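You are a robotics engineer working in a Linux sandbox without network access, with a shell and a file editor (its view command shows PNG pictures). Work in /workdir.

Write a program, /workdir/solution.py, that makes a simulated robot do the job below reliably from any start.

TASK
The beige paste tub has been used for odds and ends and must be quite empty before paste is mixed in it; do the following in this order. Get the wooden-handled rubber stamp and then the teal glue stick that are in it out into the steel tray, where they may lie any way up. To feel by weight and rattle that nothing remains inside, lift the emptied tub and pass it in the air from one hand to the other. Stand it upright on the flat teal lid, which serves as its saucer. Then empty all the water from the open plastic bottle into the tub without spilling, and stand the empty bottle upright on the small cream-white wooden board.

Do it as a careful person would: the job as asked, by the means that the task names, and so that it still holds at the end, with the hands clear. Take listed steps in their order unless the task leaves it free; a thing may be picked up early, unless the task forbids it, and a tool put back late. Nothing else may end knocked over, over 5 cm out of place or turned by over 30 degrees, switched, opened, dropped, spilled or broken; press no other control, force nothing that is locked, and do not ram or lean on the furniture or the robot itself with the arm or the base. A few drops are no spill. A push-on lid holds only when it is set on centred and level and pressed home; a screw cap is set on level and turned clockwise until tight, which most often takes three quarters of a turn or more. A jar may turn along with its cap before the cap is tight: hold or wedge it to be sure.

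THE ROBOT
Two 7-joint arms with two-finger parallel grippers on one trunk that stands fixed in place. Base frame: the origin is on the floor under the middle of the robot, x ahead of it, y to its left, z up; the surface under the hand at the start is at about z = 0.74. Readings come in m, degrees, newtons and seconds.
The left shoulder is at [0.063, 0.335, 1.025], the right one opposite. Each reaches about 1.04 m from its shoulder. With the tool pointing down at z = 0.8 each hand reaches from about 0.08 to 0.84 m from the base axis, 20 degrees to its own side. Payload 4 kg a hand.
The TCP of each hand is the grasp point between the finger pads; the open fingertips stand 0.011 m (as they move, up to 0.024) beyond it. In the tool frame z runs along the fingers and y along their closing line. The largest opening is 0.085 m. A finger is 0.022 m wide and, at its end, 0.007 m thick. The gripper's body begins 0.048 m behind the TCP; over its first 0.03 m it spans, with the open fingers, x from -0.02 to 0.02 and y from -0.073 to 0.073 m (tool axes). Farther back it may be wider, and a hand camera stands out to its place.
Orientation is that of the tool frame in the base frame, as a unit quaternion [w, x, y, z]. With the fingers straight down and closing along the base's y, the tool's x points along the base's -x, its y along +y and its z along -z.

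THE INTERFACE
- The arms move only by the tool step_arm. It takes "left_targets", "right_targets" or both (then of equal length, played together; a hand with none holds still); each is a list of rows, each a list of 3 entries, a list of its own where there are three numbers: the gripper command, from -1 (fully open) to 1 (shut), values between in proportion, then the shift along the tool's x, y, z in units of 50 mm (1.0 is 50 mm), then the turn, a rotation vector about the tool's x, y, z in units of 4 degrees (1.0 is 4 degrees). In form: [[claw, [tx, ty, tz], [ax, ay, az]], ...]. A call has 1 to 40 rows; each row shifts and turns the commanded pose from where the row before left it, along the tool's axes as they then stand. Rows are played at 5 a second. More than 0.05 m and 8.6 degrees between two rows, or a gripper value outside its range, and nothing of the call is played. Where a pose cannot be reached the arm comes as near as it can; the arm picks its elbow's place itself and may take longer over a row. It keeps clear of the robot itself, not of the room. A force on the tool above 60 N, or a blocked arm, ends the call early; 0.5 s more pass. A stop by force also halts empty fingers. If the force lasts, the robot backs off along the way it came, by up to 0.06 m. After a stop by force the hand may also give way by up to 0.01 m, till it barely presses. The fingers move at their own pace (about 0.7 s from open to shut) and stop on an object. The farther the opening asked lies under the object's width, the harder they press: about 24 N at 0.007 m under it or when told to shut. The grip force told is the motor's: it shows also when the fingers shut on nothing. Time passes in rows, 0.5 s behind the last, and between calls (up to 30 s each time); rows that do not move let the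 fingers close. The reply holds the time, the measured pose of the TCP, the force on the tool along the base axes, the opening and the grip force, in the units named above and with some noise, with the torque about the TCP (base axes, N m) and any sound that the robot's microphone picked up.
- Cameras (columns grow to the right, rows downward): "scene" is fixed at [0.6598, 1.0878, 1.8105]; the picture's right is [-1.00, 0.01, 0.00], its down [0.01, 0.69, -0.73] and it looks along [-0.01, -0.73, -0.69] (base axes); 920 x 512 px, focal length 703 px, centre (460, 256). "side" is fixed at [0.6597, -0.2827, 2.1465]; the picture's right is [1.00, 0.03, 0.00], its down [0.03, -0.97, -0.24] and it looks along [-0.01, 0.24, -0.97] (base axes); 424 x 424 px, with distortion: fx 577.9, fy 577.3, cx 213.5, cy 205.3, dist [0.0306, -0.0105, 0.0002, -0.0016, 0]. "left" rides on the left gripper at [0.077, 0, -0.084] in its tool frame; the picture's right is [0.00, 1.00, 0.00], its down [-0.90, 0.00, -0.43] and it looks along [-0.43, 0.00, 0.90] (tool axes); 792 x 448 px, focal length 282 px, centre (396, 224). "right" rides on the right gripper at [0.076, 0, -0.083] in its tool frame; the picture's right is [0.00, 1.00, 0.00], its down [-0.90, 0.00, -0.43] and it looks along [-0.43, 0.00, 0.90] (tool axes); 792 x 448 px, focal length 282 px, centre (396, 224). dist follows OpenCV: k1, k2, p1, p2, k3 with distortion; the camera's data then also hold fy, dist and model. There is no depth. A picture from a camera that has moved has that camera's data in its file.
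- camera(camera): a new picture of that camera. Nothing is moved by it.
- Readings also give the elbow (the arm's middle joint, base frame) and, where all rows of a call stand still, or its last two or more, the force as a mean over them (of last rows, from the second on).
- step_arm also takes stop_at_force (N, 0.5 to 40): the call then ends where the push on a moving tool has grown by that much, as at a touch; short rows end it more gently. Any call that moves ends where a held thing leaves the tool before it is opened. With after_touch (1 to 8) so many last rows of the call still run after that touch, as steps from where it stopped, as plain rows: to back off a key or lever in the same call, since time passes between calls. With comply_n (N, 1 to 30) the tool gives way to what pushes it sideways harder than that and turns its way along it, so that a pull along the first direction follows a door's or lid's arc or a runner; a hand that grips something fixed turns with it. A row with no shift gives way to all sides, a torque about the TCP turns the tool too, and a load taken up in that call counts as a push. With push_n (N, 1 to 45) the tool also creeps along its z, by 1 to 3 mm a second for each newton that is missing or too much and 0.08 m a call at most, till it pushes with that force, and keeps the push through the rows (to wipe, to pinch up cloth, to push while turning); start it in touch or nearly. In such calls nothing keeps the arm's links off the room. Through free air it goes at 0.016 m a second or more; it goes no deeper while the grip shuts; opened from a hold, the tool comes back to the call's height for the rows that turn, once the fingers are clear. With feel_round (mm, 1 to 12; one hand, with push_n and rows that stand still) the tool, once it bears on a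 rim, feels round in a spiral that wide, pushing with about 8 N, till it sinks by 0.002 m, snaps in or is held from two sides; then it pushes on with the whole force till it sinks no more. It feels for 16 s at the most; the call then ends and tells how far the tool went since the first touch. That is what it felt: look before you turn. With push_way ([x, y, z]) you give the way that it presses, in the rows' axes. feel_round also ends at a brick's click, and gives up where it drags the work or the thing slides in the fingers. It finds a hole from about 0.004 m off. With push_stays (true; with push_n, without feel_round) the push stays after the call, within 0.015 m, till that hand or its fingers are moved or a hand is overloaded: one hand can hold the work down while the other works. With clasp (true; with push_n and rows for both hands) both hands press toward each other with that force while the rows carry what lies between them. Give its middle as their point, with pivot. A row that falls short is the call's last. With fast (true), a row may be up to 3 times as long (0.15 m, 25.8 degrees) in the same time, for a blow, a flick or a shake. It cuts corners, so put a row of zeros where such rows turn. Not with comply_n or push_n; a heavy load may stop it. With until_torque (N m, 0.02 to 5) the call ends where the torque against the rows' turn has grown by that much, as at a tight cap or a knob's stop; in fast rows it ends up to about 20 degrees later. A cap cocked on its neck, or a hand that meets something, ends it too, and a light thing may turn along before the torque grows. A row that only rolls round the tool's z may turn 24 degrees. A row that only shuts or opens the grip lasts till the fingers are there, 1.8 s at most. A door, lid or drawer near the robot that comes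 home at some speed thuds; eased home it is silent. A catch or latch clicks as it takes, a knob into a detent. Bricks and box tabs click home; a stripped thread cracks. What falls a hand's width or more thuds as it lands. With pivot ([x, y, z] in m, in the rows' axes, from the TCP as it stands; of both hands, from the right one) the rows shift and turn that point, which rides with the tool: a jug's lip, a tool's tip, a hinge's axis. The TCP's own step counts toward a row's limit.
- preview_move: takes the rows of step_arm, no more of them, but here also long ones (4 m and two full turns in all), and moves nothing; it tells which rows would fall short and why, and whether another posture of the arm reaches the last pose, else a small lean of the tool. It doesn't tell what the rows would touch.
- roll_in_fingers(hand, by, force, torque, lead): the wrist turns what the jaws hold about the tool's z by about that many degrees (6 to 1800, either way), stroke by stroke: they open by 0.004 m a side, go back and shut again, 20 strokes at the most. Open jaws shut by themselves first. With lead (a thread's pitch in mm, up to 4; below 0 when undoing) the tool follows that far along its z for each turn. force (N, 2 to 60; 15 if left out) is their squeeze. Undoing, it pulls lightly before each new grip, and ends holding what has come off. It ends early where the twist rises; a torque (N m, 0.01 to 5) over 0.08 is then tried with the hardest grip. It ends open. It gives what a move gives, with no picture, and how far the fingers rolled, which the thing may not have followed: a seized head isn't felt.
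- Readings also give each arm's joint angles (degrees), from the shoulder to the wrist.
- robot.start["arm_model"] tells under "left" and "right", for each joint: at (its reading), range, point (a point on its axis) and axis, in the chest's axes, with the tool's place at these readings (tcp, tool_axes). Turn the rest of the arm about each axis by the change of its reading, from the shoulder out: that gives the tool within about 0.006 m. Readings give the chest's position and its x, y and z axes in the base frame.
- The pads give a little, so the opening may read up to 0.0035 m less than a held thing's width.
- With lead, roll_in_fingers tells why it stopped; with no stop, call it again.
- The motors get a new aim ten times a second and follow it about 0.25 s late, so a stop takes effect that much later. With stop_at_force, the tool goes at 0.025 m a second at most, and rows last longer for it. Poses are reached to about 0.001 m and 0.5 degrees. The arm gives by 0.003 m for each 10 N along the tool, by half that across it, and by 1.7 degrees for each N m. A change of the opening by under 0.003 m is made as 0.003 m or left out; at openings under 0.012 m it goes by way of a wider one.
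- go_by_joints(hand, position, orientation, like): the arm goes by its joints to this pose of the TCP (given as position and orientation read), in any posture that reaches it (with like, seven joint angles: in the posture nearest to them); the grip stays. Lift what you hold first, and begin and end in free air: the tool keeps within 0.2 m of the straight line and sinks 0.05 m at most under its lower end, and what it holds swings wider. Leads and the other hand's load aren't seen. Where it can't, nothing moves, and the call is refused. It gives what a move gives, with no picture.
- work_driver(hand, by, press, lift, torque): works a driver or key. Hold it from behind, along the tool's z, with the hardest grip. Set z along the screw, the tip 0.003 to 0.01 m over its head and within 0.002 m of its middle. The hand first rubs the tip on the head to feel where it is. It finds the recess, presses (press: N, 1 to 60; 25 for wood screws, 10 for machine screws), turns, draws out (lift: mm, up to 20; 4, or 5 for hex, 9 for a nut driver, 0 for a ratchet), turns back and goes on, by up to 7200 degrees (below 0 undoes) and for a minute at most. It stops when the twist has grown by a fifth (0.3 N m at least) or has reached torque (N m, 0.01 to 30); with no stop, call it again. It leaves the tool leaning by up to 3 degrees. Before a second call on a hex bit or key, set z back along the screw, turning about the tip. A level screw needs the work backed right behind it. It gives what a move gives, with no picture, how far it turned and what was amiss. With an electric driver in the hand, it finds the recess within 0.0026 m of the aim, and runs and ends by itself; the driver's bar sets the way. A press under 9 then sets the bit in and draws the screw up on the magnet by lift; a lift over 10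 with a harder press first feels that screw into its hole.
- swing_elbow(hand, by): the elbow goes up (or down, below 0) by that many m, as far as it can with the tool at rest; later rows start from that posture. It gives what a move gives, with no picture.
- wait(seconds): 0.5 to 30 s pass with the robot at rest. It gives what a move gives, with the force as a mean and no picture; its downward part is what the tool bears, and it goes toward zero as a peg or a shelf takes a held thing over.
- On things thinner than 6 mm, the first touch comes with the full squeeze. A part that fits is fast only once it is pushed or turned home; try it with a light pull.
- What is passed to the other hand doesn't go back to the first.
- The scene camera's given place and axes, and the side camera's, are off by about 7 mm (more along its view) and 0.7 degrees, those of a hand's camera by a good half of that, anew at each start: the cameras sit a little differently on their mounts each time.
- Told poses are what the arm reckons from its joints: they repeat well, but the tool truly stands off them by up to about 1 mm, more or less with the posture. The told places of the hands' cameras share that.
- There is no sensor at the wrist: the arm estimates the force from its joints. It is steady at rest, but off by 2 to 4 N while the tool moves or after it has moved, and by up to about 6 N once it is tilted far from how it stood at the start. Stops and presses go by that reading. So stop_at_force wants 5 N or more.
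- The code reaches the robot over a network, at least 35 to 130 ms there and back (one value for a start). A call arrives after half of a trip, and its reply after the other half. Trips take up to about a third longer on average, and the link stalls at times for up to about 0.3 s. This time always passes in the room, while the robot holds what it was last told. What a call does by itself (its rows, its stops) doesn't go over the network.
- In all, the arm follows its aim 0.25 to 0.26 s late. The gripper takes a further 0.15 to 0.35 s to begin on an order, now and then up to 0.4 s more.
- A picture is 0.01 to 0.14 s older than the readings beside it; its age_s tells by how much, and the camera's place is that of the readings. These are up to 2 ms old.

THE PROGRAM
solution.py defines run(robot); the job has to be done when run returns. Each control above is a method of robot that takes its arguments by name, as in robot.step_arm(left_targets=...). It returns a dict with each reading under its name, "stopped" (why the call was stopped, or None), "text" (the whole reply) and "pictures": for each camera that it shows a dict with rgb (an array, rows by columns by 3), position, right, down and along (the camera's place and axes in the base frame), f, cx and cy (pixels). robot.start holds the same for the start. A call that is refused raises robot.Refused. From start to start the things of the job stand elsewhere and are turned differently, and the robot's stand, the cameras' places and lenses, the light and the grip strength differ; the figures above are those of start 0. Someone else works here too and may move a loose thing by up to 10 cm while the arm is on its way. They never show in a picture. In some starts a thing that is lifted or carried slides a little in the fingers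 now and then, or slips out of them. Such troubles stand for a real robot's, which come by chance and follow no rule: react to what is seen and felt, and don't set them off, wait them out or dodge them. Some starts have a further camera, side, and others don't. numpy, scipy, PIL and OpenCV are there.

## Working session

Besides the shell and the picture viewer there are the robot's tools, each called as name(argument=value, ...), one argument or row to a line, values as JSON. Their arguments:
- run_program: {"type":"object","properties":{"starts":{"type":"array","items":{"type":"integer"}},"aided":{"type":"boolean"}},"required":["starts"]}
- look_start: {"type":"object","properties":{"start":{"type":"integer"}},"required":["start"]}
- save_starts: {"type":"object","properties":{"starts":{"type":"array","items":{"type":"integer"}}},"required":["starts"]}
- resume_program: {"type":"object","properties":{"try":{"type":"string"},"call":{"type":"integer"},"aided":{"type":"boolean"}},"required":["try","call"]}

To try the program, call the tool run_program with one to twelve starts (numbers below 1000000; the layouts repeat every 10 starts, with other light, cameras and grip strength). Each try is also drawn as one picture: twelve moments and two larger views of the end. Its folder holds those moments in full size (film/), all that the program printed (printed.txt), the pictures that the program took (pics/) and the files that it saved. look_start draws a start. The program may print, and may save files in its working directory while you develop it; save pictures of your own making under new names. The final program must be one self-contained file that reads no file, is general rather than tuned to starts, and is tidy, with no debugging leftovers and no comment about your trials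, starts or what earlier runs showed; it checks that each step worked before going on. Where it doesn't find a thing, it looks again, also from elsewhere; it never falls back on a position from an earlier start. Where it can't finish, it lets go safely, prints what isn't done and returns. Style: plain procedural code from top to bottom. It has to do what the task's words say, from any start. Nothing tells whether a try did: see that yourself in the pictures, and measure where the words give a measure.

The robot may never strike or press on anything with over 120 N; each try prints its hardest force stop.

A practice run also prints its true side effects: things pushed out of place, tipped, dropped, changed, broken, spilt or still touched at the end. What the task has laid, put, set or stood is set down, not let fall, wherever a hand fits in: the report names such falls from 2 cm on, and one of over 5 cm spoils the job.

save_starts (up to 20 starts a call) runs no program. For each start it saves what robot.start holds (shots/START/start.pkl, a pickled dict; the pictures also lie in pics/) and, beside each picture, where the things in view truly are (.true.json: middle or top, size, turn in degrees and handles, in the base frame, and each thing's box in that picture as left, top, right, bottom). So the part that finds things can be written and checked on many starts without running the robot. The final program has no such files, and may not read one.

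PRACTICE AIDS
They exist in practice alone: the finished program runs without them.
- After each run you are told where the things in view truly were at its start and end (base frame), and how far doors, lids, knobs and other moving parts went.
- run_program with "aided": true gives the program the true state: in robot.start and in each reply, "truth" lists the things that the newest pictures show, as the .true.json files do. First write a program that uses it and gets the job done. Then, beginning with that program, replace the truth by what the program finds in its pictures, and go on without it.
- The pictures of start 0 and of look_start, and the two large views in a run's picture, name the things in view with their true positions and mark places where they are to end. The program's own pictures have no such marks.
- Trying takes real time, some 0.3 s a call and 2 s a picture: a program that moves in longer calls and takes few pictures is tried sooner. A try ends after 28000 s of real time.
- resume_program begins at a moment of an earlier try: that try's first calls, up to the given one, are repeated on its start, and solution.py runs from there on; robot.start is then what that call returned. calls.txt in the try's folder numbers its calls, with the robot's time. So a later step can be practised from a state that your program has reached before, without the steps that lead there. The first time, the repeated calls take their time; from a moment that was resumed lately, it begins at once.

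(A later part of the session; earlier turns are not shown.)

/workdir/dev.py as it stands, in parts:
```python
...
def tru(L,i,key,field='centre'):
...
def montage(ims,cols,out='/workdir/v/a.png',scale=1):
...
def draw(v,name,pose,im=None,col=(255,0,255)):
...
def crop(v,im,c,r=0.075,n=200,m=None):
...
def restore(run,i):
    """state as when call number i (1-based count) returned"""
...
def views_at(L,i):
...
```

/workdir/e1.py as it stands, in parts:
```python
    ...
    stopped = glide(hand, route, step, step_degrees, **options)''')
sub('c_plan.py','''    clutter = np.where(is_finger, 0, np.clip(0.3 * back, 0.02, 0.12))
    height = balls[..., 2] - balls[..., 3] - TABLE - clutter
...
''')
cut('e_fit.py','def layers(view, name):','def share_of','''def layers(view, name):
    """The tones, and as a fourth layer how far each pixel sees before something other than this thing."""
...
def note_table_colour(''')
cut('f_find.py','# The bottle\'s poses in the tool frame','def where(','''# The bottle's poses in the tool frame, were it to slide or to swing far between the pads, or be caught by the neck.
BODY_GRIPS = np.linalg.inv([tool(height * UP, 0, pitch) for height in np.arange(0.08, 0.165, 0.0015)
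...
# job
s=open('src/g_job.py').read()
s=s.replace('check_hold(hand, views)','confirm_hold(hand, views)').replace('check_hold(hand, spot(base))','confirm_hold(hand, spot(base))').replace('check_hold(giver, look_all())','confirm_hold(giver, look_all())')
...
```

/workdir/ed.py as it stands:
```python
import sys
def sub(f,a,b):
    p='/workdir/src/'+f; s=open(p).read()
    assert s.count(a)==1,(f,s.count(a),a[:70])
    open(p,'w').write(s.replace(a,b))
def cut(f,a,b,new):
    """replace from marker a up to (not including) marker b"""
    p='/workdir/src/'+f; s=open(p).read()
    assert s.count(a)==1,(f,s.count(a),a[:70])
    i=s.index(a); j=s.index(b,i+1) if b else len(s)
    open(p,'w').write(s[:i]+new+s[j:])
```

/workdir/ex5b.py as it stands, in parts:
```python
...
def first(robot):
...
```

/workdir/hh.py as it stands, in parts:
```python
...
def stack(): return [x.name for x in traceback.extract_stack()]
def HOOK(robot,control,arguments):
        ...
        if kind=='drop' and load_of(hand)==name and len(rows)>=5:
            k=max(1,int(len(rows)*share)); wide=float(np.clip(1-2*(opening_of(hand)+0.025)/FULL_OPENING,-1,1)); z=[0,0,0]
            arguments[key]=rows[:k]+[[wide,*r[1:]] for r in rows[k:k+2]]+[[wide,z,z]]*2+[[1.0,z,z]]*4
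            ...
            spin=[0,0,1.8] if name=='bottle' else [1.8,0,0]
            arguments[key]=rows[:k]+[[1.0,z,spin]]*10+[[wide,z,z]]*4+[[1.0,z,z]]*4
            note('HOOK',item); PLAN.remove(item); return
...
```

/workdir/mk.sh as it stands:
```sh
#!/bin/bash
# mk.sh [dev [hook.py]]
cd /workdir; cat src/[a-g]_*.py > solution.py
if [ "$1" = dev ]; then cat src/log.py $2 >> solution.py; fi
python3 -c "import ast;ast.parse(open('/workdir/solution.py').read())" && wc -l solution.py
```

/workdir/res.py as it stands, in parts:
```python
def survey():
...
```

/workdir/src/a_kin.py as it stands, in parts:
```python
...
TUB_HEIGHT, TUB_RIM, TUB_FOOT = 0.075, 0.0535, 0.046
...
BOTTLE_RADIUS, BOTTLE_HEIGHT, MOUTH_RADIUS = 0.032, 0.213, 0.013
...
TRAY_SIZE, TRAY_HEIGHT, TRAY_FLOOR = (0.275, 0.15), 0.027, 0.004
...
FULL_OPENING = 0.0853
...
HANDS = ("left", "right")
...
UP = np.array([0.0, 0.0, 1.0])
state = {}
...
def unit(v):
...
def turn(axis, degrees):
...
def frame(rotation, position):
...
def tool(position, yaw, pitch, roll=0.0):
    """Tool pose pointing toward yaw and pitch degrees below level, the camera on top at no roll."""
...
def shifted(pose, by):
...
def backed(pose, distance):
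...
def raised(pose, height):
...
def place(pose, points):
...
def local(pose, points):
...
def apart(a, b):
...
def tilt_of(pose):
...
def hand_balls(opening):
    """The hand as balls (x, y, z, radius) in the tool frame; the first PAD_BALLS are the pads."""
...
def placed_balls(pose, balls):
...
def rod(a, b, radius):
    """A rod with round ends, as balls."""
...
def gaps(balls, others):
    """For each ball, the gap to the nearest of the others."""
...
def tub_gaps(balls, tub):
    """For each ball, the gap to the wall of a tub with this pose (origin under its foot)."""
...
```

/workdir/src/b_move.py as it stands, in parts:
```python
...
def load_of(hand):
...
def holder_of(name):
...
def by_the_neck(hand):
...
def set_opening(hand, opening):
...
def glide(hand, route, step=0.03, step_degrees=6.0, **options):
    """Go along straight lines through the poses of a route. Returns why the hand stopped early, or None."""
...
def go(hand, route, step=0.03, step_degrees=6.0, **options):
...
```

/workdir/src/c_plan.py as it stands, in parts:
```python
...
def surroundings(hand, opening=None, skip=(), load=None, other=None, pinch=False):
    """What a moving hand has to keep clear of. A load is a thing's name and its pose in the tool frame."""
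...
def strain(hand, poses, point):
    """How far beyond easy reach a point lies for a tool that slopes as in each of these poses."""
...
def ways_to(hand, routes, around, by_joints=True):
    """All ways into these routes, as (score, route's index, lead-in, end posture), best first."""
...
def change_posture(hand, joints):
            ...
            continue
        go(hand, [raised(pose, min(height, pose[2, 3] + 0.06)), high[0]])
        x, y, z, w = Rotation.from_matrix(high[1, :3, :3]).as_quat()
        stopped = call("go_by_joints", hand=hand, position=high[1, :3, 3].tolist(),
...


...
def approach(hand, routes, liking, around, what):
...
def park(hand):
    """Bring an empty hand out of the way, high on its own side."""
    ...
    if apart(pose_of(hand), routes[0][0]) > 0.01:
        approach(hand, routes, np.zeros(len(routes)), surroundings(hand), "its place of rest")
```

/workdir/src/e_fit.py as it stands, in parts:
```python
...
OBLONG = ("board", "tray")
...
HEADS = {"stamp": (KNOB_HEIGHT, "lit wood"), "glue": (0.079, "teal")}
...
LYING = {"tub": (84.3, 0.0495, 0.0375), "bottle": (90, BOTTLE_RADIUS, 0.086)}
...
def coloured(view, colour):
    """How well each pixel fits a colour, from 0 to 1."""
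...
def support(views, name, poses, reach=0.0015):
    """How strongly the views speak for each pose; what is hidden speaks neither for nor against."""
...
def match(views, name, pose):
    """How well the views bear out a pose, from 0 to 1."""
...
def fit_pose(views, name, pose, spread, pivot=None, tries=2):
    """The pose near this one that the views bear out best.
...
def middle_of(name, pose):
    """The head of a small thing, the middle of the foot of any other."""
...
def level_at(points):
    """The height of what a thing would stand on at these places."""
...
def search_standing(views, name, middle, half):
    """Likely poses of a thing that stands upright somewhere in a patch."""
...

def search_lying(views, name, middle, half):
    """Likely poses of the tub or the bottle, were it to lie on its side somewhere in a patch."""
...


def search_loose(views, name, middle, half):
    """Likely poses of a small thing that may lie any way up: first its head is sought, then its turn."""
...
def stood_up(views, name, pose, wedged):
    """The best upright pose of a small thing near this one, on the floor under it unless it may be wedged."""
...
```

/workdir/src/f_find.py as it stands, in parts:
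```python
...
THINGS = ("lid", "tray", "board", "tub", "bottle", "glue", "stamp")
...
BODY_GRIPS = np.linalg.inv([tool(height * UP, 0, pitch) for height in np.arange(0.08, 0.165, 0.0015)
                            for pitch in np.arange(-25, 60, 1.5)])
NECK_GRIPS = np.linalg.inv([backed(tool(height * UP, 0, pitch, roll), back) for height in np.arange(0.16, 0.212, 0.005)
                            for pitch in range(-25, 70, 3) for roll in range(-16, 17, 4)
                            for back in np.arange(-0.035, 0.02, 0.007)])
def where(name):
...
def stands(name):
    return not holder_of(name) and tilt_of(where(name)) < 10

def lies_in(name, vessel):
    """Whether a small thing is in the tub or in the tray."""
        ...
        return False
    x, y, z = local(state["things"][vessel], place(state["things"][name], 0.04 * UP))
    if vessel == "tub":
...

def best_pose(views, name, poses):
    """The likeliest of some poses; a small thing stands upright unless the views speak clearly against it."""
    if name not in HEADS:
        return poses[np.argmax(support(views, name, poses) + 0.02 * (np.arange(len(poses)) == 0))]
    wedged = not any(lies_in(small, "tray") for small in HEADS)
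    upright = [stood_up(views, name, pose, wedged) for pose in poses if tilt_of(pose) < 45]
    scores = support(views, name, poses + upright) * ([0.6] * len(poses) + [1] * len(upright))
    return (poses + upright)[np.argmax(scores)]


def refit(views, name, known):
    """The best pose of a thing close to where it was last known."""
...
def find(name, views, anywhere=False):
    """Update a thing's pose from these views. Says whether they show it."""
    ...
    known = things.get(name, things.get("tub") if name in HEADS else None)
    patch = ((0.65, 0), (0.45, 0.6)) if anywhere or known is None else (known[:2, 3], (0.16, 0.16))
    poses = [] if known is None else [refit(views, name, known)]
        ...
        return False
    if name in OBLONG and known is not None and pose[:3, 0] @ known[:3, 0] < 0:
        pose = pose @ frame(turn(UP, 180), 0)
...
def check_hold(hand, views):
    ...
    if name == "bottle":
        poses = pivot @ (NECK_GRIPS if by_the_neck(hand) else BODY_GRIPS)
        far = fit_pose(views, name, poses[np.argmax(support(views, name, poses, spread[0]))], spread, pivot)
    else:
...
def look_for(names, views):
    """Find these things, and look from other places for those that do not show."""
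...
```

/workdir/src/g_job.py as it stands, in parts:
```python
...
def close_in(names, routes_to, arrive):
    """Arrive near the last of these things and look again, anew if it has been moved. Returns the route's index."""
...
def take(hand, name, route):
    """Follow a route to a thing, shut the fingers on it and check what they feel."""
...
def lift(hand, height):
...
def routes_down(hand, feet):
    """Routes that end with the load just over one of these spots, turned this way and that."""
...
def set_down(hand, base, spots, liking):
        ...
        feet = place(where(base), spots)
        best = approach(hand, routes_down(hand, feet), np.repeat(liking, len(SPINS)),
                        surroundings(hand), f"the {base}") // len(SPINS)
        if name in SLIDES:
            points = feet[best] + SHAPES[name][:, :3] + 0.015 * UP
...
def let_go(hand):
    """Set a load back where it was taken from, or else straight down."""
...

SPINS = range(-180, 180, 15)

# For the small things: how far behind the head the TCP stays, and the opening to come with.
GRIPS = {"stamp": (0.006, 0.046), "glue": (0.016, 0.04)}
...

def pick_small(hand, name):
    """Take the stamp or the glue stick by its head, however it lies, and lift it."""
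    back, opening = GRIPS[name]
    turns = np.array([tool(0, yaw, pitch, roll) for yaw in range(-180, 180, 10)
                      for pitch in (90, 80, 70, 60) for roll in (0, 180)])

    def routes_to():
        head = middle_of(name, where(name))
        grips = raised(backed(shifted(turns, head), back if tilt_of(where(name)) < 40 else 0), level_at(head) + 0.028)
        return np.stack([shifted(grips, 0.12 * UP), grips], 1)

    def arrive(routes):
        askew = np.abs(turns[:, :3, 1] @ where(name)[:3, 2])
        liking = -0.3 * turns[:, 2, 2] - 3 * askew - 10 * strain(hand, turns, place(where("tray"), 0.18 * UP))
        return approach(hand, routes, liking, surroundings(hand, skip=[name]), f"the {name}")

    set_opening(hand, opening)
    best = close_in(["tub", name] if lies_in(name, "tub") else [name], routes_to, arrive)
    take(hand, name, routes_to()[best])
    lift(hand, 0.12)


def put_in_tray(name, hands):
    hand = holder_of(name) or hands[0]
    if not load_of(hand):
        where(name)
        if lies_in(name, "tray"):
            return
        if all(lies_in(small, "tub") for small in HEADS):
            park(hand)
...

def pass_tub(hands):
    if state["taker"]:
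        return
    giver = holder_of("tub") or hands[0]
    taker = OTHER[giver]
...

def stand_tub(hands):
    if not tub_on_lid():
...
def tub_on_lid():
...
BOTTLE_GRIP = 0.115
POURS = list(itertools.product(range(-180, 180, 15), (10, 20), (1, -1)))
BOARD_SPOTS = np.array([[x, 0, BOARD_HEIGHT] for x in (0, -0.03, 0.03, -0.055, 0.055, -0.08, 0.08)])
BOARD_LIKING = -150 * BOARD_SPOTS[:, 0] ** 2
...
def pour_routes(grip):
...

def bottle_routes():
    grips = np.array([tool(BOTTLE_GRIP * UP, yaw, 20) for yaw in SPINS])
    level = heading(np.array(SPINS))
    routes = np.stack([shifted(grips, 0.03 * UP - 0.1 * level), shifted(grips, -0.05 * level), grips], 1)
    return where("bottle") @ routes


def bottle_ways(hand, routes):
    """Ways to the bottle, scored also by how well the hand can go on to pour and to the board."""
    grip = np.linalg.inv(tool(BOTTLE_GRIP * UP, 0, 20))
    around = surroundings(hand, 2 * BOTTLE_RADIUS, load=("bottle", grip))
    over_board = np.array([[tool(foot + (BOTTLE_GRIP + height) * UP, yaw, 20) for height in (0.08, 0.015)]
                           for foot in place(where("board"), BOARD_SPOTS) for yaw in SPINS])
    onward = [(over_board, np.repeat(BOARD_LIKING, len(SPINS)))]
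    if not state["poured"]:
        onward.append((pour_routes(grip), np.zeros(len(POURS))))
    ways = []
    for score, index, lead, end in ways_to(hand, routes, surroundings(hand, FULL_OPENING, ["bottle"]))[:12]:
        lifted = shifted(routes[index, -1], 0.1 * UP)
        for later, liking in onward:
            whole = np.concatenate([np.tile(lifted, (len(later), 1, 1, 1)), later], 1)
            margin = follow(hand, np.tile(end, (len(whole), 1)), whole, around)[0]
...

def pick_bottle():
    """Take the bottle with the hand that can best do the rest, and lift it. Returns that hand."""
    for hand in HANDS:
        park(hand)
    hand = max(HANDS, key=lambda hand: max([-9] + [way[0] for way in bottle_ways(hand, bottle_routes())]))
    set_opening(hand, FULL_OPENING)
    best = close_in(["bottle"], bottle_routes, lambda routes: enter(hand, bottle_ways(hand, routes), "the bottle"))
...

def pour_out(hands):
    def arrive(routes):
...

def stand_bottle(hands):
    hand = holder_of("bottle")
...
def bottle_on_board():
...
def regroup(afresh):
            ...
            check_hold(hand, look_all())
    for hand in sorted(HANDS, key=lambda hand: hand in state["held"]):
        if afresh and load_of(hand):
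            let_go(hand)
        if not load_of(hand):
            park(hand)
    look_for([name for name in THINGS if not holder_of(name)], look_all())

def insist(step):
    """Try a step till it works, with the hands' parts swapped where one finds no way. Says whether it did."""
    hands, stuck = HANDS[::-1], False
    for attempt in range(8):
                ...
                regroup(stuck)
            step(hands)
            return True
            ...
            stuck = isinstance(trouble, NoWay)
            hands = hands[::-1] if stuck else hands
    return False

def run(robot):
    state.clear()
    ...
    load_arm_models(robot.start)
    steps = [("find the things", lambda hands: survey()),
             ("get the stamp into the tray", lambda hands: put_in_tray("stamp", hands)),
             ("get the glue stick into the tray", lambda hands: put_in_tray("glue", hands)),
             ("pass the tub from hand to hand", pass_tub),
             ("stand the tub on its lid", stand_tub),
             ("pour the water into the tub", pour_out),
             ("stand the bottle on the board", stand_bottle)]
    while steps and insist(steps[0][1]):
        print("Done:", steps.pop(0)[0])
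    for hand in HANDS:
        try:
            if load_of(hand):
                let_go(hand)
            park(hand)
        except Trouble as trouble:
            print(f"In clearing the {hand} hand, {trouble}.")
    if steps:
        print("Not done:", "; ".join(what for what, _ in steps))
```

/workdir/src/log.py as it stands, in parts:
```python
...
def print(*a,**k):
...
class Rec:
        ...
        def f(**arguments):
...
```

```bash
cd /workdir && cat > e2.py <<'E'
from ed import *
sub('c_plan.py','''        go(hand, [raised(pose, min(height, pose[2, 3] + 0.06)), high[0]])
''','''        glide(hand, raised(pose, min(height, pose[2, 3] + 0.06)))
        go(hand, high[0])
''')
sub('c_plan.py','''"its place of rest")
''','''"its place of rest")


def park_empty_hands():
    """Park the empty hands, the second one first if it is in the way of the first."""
    empty = [hand for hand in HANDS if not load_of(hand)]
    try:
        for hand in empty:
            park(hand)
    except NoWay:
        for hand in empty[::-1]:
            park(hand)
''')
sub('e_fit.py','''def search_lying(''','''def search_leaning(views, name, middle, half):
    """Likely poses of a thing that stands askew, as on the edge of something flat."""
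    return [fit_pose(views, name, pose, [0.008, 0.008, 0.006, 10, 10, 0], shifted(pose, 0.04 * UP))
            for pose in search_standing(views, name, middle, half)]


def search_lying(''')
cut('f_find.py','def best_pose(','def refit','''def best_pose(views, name, poses):
    """The likeliest of some poses; a thing stands upright unless the views speak clearly against it."""
    if name in HEADS:
        wedged = not any(lies_in(small, "tray") for small in HEADS)
        poses = poses + [stood_up(views, name, pose, wedged) for pose in poses if tilt_of(pose) < 45]
    scores = support(views, name, poses) + 0.02 * (np.arange(len(poses)) == 0)
    doubt = np.array([tilt_of(pose) > 0.01 for pose in poses]) * (0.4 if name in HEADS else 0.2)
    return poses[np.argmax(scores - doubt * np.abs(scores))]


''')
cut('f_find.py','''    patch = ((0.65, 0), (0.45, 0.6)) if''','''    if name in OBLONG and known''','''    patches = [] if known is None else [(known[:2, 3], (0.16, 0.16))]
    patches += [((0.65, 0), (0.45, 0.6))] if anywhere or known is None else []
    searches = [(search_loose if name in HEADS else search_standing, 0.6)]
    if name in LYING and name in state["came from"]:
        searches += [(search_leaning, 0.6 if name == "tub" else 0.4), (search_lying, 0.45)]
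    best = [] if known is None else [best_pose(views, name, [refit(views, name, known)])]
    for patch, (search, enough) in itertools.product(patches, searches):
        if not best or match(views, name, best[0]) < enough:
            best = [best_pose(views, name, best + search(views, name, *patch))]
    pose = best[0]
    if match(views, name, pose) < (0.3 if name == "bottle" or known is not None and apart(pose, known) < 0.015 else 0.38):
        return False
''')
sub('f_find.py','''    if match(views, name, pose) < (0.3 if name == "bottle" or known is not None and apart(pose, known) < 0.015 else 0.38):
''','''    unmoved = known is not None and apart(pose, known) < 0.015
    if match(views, name, pose) < (0.3 if unmoved or name == "bottle" else 0.38):
''')
sub('f_find.py','tilt_of(where(name)) < 10','tilt_of(where(name)) < 5')
cut('f_find.py','''    x, y, z = local(state["things"][vessel]''','def best_pose','''    points = local(state["things"][vessel], place(state["things"][name], np.outer([0.04, 0, HEADS[name][0]], UP)))
    if vessel == "tub":
        return np.hypot(*points[0, :2]) < TUB_RIM and 0 < points[0, 2] < TUB_HEIGHT + 0.02
    return (2 * np.abs(points[:, :2]) < TRAY_SIZE).all() and points[0, 2] < 0.06


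''')
sub('f_find.py','''        poses = pivot @ (NECK_GRIPS if by_the_neck(hand) else BODY_GRIPS)
''','''        turned_over = frame(turn(UP, 180 * (pivot[:3, 0] @ pose[:3, 2] < 0)), 0)
        poses = pivot @ turned_over @ (NECK_GRIPS if by_the_neck(hand) else BODY_GRIPS)
''')
sub('g_job.py','''        best = approach(hand, routes_down(hand, feet), np.repeat(liking, len(SPINS)),
                        surroundings(hand), f"the {base}") // len(SPINS)
''','''        routes = routes_down(hand, feet)
        lengthwise = np.abs((routes[:, -1] @ state["held"][hand][1])[:, :3, 2] @ where(base)[:3, 0])
        best = approach(hand, routes, np.repeat(liking, len(SPINS)) - 3 * lengthwise,
                        surroundings(hand), f"the {base}") // len(SPINS)
''')
cut('g_job.py','def pick_small(','def put_in_tray','''def pick_small(hand, name):
    """Take the stamp or the glue stick by its head, however it lies, and lift it."""
    back, opening = GRIPS[name]
    cramped = lies_in(name, "tub") and tilt_of(where(name)) > 20
    turns = np.array([tool(0, yaw, pitch, roll) @ frame(np.eye(3), [aside, 0, 0]) for yaw in range(-180, 180, 10)
                      for pitch in (90, 80, 70, 60) for roll in (0, 180) for aside in (0, -0.007, 0.007)[:1 + 2 * cramped]])
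    opening -= 0.005 * cramped
    span = rod([0, -opening / 2, 0.01], [0, opening / 2, 0.01], 0.003)

    def routes_to():
        head = middle_of(name, where(name))
        grips = raised(backed(shifted(turns, head), back if tilt_of(where(name)) < 45 else 0), level_at(head) + 0.028)
        return np.stack([shifted(grips, 0.12 * UP), grips], 1)

    def arrive(routes):
        askew = np.abs(turns[:, :3, 1] @ where(name)[:3, 2])
        on_wall = tub_gaps(placed_balls(routes[:, -1], span), where("tub")).min(1) < 0
        liking = -0.3 * turns[:, 2, 2] - 3 * askew - 30 * apart(turns, np.eye(4))
        liking -= 10 * strain(hand, turns, place(where("tray"), 0.18 * UP))
        usable = np.flatnonzero(~on_wall)
        return usable[approach(hand, routes[usable], liking[usable], surroundings(hand, skip=[name]), f"the {name}")]

    set_opening(hand, opening)
    best = close_in(["tub", name] if lies_in(name, "tub") else [name], routes_to, arrive)
    take(hand, name, routes_to()[best])
    lift(hand, 0.12)


''')
cut('g_job.py','def bottle_routes(','''        lifted = shifted(routes[index''','''def bottle_routes():
    """Routes to the bottle's body. If it lies, the tool may slope more or less, and be turned over."""
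    styles = [(20, 0)] if tilt_of(where("bottle")) < 45 else list(itertools.product((10, 20, 30), (0, 180)))
    grips = np.array([tool(BOTTLE_GRIP * UP, yaw, pitch, roll) for pitch, roll in styles for yaw in SPINS])
    level = unit(grips[:, :3, 2] * [1, 1, 0])
    routes = np.stack([shifted(grips, 0.03 * UP - 0.1 * level), shifted(grips, -0.05 * level), grips], 1)
    return where("bottle") @ routes


def bottle_ways(hand, routes):
    """Ways to the bottle, scored also by how well the hand can go on to pour and to the board."""
    over_board = np.array([[frame(turn(UP, yaw), foot + height * UP) for height in (0.08, 0.015)]
                           for foot in place(where("board"), BOARD_SPOTS) for yaw in SPINS])
    ways = []
    for score, index, lead, end in ways_to(hand, routes, surroundings(hand, FULL_OPENING, ["bottle"]))[:12]:
        grip = np.linalg.inv(routes[index, -1]) @ where("bottle")
        around = surroundings(hand, 2 * BOTTLE_RADIUS, load=("bottle", grip))
        onward = [(over_board @ np.linalg.inv(grip), np.repeat(BOARD_LIKING, len(SPINS)))]
        if not state["poured"]:
            onward.append((pour_routes(grip), np.zeros(len(POURS))))
''')
sub('g_job.py','''    for hand in HANDS:
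        park(hand)
    hand = max(''','''    park_empty_hands()
    hand = max(''')
sub('g_job.py','''    for hand in sorted(HANDS, key=lambda hand: hand in state["held"]):
        if afresh and load_of(hand):
            let_go(hand)
        if not load_of(hand):
            park(hand)
''','''    park_empty_hands()
    for hand in list(state["held"]) if afresh else []:
        let_go(hand)
        park(hand)
''')
cut('g_job.py','''    while steps and insist''',None,'''    while steps and insist(steps[0][1]):
        print("Done:", steps.pop(0)[0])
    for hand in list(state["held"]):
        try:
            let_go(hand)
        except Trouble as trouble:
            print(f"In putting its load down, {trouble}.")
    undone = [what for what, _ in steps]
    try:
        park_empty_hands()
        undone = undone or amiss()
    except Trouble as trouble:
        print(f"In clearing the hands and looking the work over, {trouble}.")
    if undone:
        print("Not done:", "; ".join(undone))
''')
sub('g_job.py','''def run(robot):''','''def amiss():
    """Look the finished work over, and list what no longer holds."""
    look_for(THINGS, look_all())
    ends = {"keep the stamp in the tray": lies_in("stamp", "tray"),
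            "keep the glue stick in the tray": lies_in("glue", "tray"),
            "keep the tub on its lid": tub_on_lid(),
            "keep the bottle on the board": bottle_on_board()}
    return [what for what, holds in ends.items() if not holds]


def run(robot):''')
E
python3 e2.py && cat > w6.py <<'E'
from dev import *
import time
class Stop(Exception): pass
def call(*a,**k): raise Stop
import dev
def fake_enter(hand,ways,what):
    print(' ',hand,what,len(ways),[(round(float(w[0]),2),int(w[1]),'J' if 'joints' in w[2] else 'g') for w in ways[:5]]); raise Stop
dev.enter=fake_enter; dev.set_opening=lambda h,o: state['now'].__setitem__(h+'_gripper_width',o); dev.park=lambda h:None
def t(f,*a):
    t0=time.time()
    try: f(*a)
    except Stop: pass
    print('   ',round(time.time()-t0,1),'s')
for run,i,n in(('016_start43',47,'stamp'),('016_start43',71,'stamp'),('016_start42',65,'glue'),('016_start43',18,'stamp')):
    L=restore(run,i); print(run,i,tilt_of(where(n))); t(pick_small,'right',n)
L=restore('016_start40',238); state['poured']=True
for h in HANDS:
    w=bottle_ways(h,bottle_routes()); print(h,[(round(float(w[0]),2),int(w[1]),'J' if 'joints' in w[2] else 'g') for w in w[:6]])
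for i in (117,122,135):
    L=restore('016_start45',i); state['came from']={'tub':0}; V=views_at(L,i); print(find('tub',V),place(where('tub'),UP*0.0375)-tru(L,i-1,'tub')['centre'],tilt_of(where('tub')),tru(L,i-1,'tub')['tilt'],match(V,'tub',where('tub')))
E
python3 w6.py
```

```text
016_start43 47 0.0
  right the stamp 0 []
    0.0 s
016_start43 71 0.0
  right the stamp 0 []
    0.0 s
016_start42 65 49.25849775893146
  right the glue 261 [(0.73, 531, 'g'), (0.66, 531, 'g'), (0.55, 527, 'J'), (0.55, 527, 'J'), (0.55, 527, 'J')]
    0.9 s
016_start43 18 0.0
  right the stamp 542 [(0.99, 194, 'g'), (0.95, 195, 'g'), (0.93, 188, 'g'), (0.93, 194, 'g'), (0.92, 196, 'g')]
    1.1 s
left [(1.76, 85, 'J'), (1.76, 61, 'J'), (1.76, 133, 'J'), (1.76, 133, 'J'), (1.76, 61, 'J'), (1.76, 85, 'J')]
right [(1.32, 85, 'g'), (1.29, 61, 'g'), (1.25, 85, 'g'), (1.22, 61, 'g'), (1.11, 37, 'g'), (1.06, 37, 'g')]
True [-0.0001 -0.0006  0.0003] 9.933745111338036 11 0.76329084286477
True [ 0.0005 -0.0021  0.001 ] 10.923687497504222 11 0.7128525737894348
True [ 0.0008 -0.0002  0.0007] 7.839278738965277 9 0.7867725562084813
```

```bash
cd /workdir && cat > w7.py <<'E'
from dev import *
ims=[]
for run,i in (('016_start43',39),('016_start43',51),('016_start43',119),('016_start43',21),('016_start45',21),('016_start40',39)):
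    L=restore(run,i); 
    if L['log'][i-1]['control']!='camera': print('no',run,i); continue
    V=views_at(L,i); t=tru(L,i-1,'stamp')
    P=search_loose(V,'stamp',where('tub')[:2,3],(0.1,0.1)); U=[stood_up(V,'stamp',p,True) for p in P]
    print(run,i,'true',t['tilt'],[(int(tilt_of(p)),int(1000*np.linalg.norm(middle_of('stamp',p)-t['handles'][0])),round(float(s),2)) for p,s in zip(P+U,support(V,'stamp',P+U))])
    if len(ims)<6:
        for v in V[:2]: ims.append(crop(v,draw(v,'stamp',P[0]),np.array(t['centre']),0.06,300)); ims.append(crop(v,coloured(v,'wood'),np.array(t['centre']),0.06,300))
montage(ims,4)
E
python3 w7.py
```

```text
016_start43 39 true 40 [(45, 0, 0.2), (32, 44, 0.09), (20, 16, 0.09), (0, 0, 0.17), (0, 43, 0.04), (0, 13, 0.08)]
016_start43 51 true 41 [(24, 2, 0.48), (21, 31, 0.14), (136, 61, 0.17), (0, 1, 0.37), (0, 31, 0.14), (0, 63, 0.12)]
016_start43 119 true 40 [(23, 0, 0.53), (44, 1, 0.4), (17, 22, 0.16), (0, 1, 0.41), (0, 1, 0.4), (0, 22, 0.11)]
016_start43 21 true 6 [(7, 1, 0.51), (9, 3, 0.34), (139, 68, 0.13), (0, 1, 0.47), (0, 1, 0.49), (0, 69, 0.13)]
016_start45 21 true 6 [(10, 1, 0.53), (20, 3, 0.4), (34, 9, 0.19), (0, 1, 0.48), (0, 1, 0.48), (0, 0, 0.5)]Traceback (most recent call last):
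  File "/workdir/w7.py", line 6, in <module>
    V=views_at(L,i); t=tru(L,i-1,'stamp')
  File "/workdir/dev.py", line 58, in views_at
    now=state['now']; V=[view(L,j) for j in (i-3,i-2,i-1)]; state['now']=now; return V
                         ~~~~^^^^^
  File "/workdir/dev.py", line 12, in view
    e=L['log'][i]; state['now']=e['now']; cam=e['args']['camera']
                                              ~~~~~~~~~^^^^^^^^^^
KeyError: 'camera'
```

View /workdir/v/a.png

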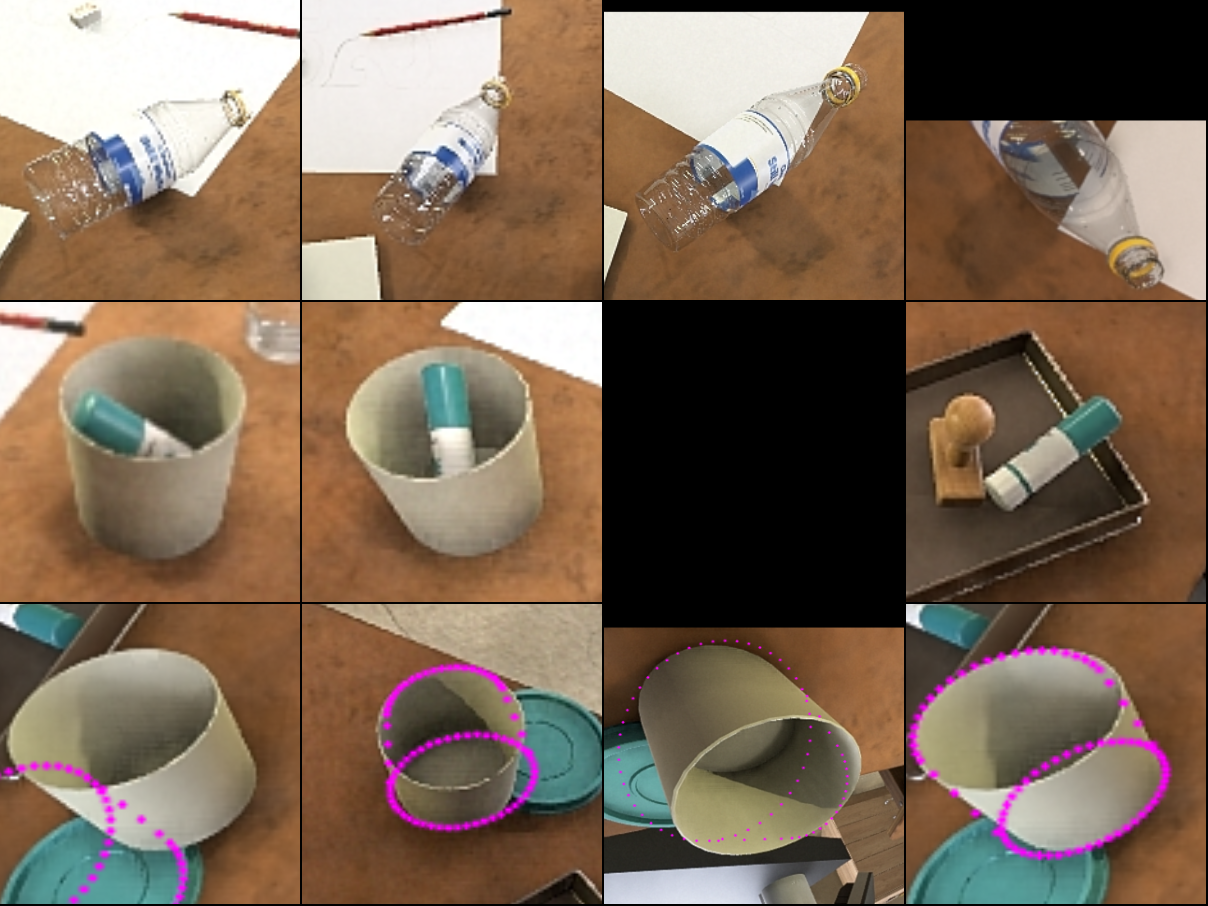

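```bash
cd /workdir && cat > e3.py <<'E'
from ed import *
sub('g_job.py','''    cramped = lies_in(name, "tub") and tilt_of(where(name)) > 20
    turns = np.array([tool(0, yaw, pitch, roll) @ frame(np.eye(3), [aside, 0, 0]) for yaw in range(-180, 180, 10)
                      for pitch in (90, 80, 70, 60) for roll in (0, 180) for aside in (0, -0.007, 0.007)[:1 + 2 * cramped]])
    opening -= 0.005 * cramped
''','''    x, y, z = local(where("tub"), middle_of(name, where(name)))
    asides = [0]
    if lies_in(name, "tub") and np.hypot(x, y) > 0.025 and z < TUB_HEIGHT:
        asides, opening = [0, -0.004, 0.004, -0.008, 0.008], opening - 0.006
    turns = np.array([tool(0, yaw, pitch, roll) @ frame(np.eye(3), [aside, 0, 0]) for aside in asides
                      for yaw in range(-180, 180, 10) for pitch in (90, 80, 70, 60) for roll in (0, 180)])
''')
s=open('src/g_job.py').read()
s=s.replace('def put_in_tray(name, hands):\n    hand = holder_of(name) or hands[0]','def put_in_tray(name, choice):\n    hand = holder_of(name) or FAVOURED[choice]')
s=s.replace('def pass_tub(hands)','def pass_tub(choice)').replace('giver = holder_of("tub") or hands[0]','giver = holder_of("tub") or FAVOURED[choice]')
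s=s.replace('def stand_tub(hands)','def stand_tub()').replace('stand_tub(hands)','stand_tub()')
s=s.replace('def pour_out(hands)','def pour_out(choice)').replace('def stand_bottle(hands)','def stand_bottle(choice)').replace('pick_bottle()','pick_bottle(choice)')
s=s.replace('"""Take the bottle with the hand that can best do the rest, and lift it. Returns that hand."""','"""Lift the bottle, by first choice with the hand that can best do the rest. Returns the hand."""')
s=s.replace('''    hand = max(HANDS, key=lambda hand: max([-9] + [way[0] for way in bottle_ways(hand, bottle_routes())]))
''','''    promise = [max([-9] + [way[0] for way in bottle_ways(hand, bottle_routes())]) for hand in HANDS]
    hand = HANDS[np.argsort(promise)[1 - choice]]
''')
s=s.replace('hands, stuck = HANDS[::-1], False','choice, stuck = 0, False').replace('step(hands)','step(choice)').replace('hands = hands[::-1] if stuck else hands','choice = 1 - choice if stuck else choice')
s=s.replace("with the hands' parts swapped where one finds no way","with the other choice of hand where one finds no way")
s=s.replace('lambda hands: survey()','lambda choice: survey()').replace('lambda hands: put_in_tray("stamp", hands)','lambda choice: put_in_tray("stamp", choice)').replace('lambda hands: put_in_tray("glue", hands)','lambda choice: put_in_tray("glue", choice)').replace('on its lid", stand_tub)','on its lid", lambda choice: stand_tub())')
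s=s.replace('SPINS = range(-180, 180, 15)\n','SPINS = range(-180, 180, 15)\nFAVOURED = ("right", "left")\n')
open('src/g_job.py','w').write(s)
E
python3 e3.py; grep -n "hands\b" src/g_job.py | cut -c1-130; python3 w6.py 2>&1 | head -12
```

```text
329:    park_empty_hands()
391:    """After a mishap: clear the empty hands, see how a load sits or put it down, and find the things again."""
401:    park_empty_hands()
456:        park_empty_hands()
459:        print(f"In clearing the hands and looking the work over, {trouble}.")
016_start43 47 0.0
  right the stamp 0 []
    0.1 s
016_start43 71 0.0
  right the stamp 0 []
    0.1 s
016_start42 65 49.25849775893146
  right the glue 439 [(0.77, 1313, 'g'), (0.7, 1313, 'g'), (0.59, 1037, 'J'), (0.59, 1037, 'J'), (0.59, 1037, 'J')]
    1.1 s
016_start43 18 0.0
  right the stamp 542 [(0.99, 194, 'g'), (0.95, 195, 'g'), (0.93, 188, 'g'), (0.93, 194, 'g'), (0.92, 196, 'g')]
    0.9 s
```

```bash
cd /workdir && cat > w8.py <<'E'
from dev import *
for i in (47,71):
  L=restore('016_start43',i); name='stamp'; head=middle_of(name,where(name)); print('head',local(where('tub'),head),'glue',local(where('tub'),middle_of('glue',where('glue'))))
  for opening,back in ((0.04,0.006),(0.04,0.012),(0.038,0.012),(0.038,0.016)):
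    turns=np.array([tool(0,yaw,pitch,roll)@frame(np.eye(3),[a,0,0]) for a in (0,-.004,.004,-.008,.008) for yaw in range(-180,180,10) for pitch in (90,80,70,60) for roll in (0,180)])
    g=backed(shifted(turns,head),back); span=rod([0,-opening/2,0.01],[0,opening/2,0.01],0.003)
    ok=tub_gaps(placed_balls(g,span),where('tub')).min(1)>0
    B=placed_balls(g,hand_balls(opening)); A=surroundings('right',opening,skip=[name])
    w=tub_gaps(B,where('tub')).min(1); s=gaps(B,A['solid']).min(1); o=gaps(B,A['other']).min(1)
    print(opening,back,ok.sum(),'wall',(ok&(w>0)).sum(),w[ok].max().round(4),'+glue',(ok&(w>0)&(s>0)).sum(),'+other',(ok&(w>0)&(s>0)&(o>0)).sum(),np.minimum(w,s)[ok].max().round(4))
E
python3 w8.py
```

```text
head [ 0.025  -0.0213  0.0651] glue [-0.029  -0.0241  0.0865]
0.04 0.006 588 wall 38 0.0049 +glue 26 +other 0 0.003
0.04 0.012 642 wall 86 0.0066 +glue 52 +other 22 0.0066
0.038 0.012 706 wall 102 0.0071 +glue 64 +other 40 0.0071
0.038 0.016 750 wall 126 0.0072 +glue 74 +other 72 0.0071
head [ 0.0243 -0.0213  0.0648] glue [-0.0291 -0.0234  0.0861]
0.04 0.006 630 wall 48 0.0048 +glue 26 +other 0 0.003
0.04 0.012 676 wall 96 0.0067 +glue 58 +other 28 0.0067
0.038 0.012 758 wall 110 0.007 +glue 70 +other 36 0.007
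0.038 0.016 790 wall 128 0.0074 +glue 76 +other 74 0.0073
```

```bash
cd /workdir && cat > e4.py <<'E'
from ed import *
cut('g_job.py','''    asides = [0]''','''    span = rod(''','''    offsets = [(0, 0, 0)]
    if lies_in(name, "tub") and np.hypot(x, y) > 0.025 and z < TUB_HEIGHT:
        offsets, opening = itertools.product((0, -0.006, 0.006), [0], (0, -0.005, -0.009)), opening - 0.006
    turns = np.array([tool(0, yaw, pitch, roll) @ frame(np.eye(3), offset) for offset in offsets
                      for yaw in range(-180, 180, 10) for pitch in (90, 80, 70, 60) for roll in (0, 180)])
''')
E
python3 e4.py; python3 w6.py 2>&1 | head -9
cat > h.py <<'E'


PLANS={50:[('drop','stamp','lift',0.6),('tip','bottle','stand_bottle enter',0.4)],
51:[('drop','stamp','lift',0.9),('drop','glue','lift',0.9),('drop','tub','lift',0.9)],
52:[('drop','stamp','set_down enter',0.25),('drop','glue','set_down enter',0.25),('drop','bottle','pour_out enter',0.3)],
43:[('drop','stamp','lift',0.8),('drop','glue','set_down enter',0.9),('tip','tub','stand_tub enter',0.3),('drop','bottle','lift',0.5)],
54:[('drop','stamp','set_down enter',0.65),('drop','glue','set_down enter',0.65),('drop','tub','stand_tub enter',0.8),('drop','bottle','stand_bottle enter',0.3)],
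57:[('drop','glue','lift',0.3),('tip','tub','pass_tub enter',0.6),('tip','bottle','stand_bottle enter',0.7)],
}
E
sed -i 's/arguments\[key\]=rows\[:k\]+\[\[1.0,z,spin\]\]/arguments[key]=rows[:min(k,22)]+[[1.0,z,spin]]/; s/k=max(1,int(len(rows)\*share));/k=min(30,max(1,int(len(rows)*share)));/' hook.py; cat h.py hook.py > hh.py; ./mk.sh dev hh.py
```

```text
016_start43 47 0.0
  right the stamp 221 [(0.28, 1129, 'g'), (0.27, 1119, 'g'), (0.26, 761, 'g'), (0.25, 751, 'g'), (0.22, 989, 'g')]
    0.5 s
016_start43 71 0.0
  right the stamp 301 [(0.32, 1035, 'g'), (0.3, 649, 'g'), (0.26, 1035, 'g'), (0.24, 649, 'g'), (0.23, 1182, 'g')]
    0.5 s
016_start42 65 49.25849775893146
  right the glue 1345 [(0.93, 2197, 'g'), (0.87, 2487, 'g'), (0.86, 2485, 'g'), (0.81, 2487, 'g'), (0.78, 2197, 'g')]
    3.2 s
1748 solution.py
```

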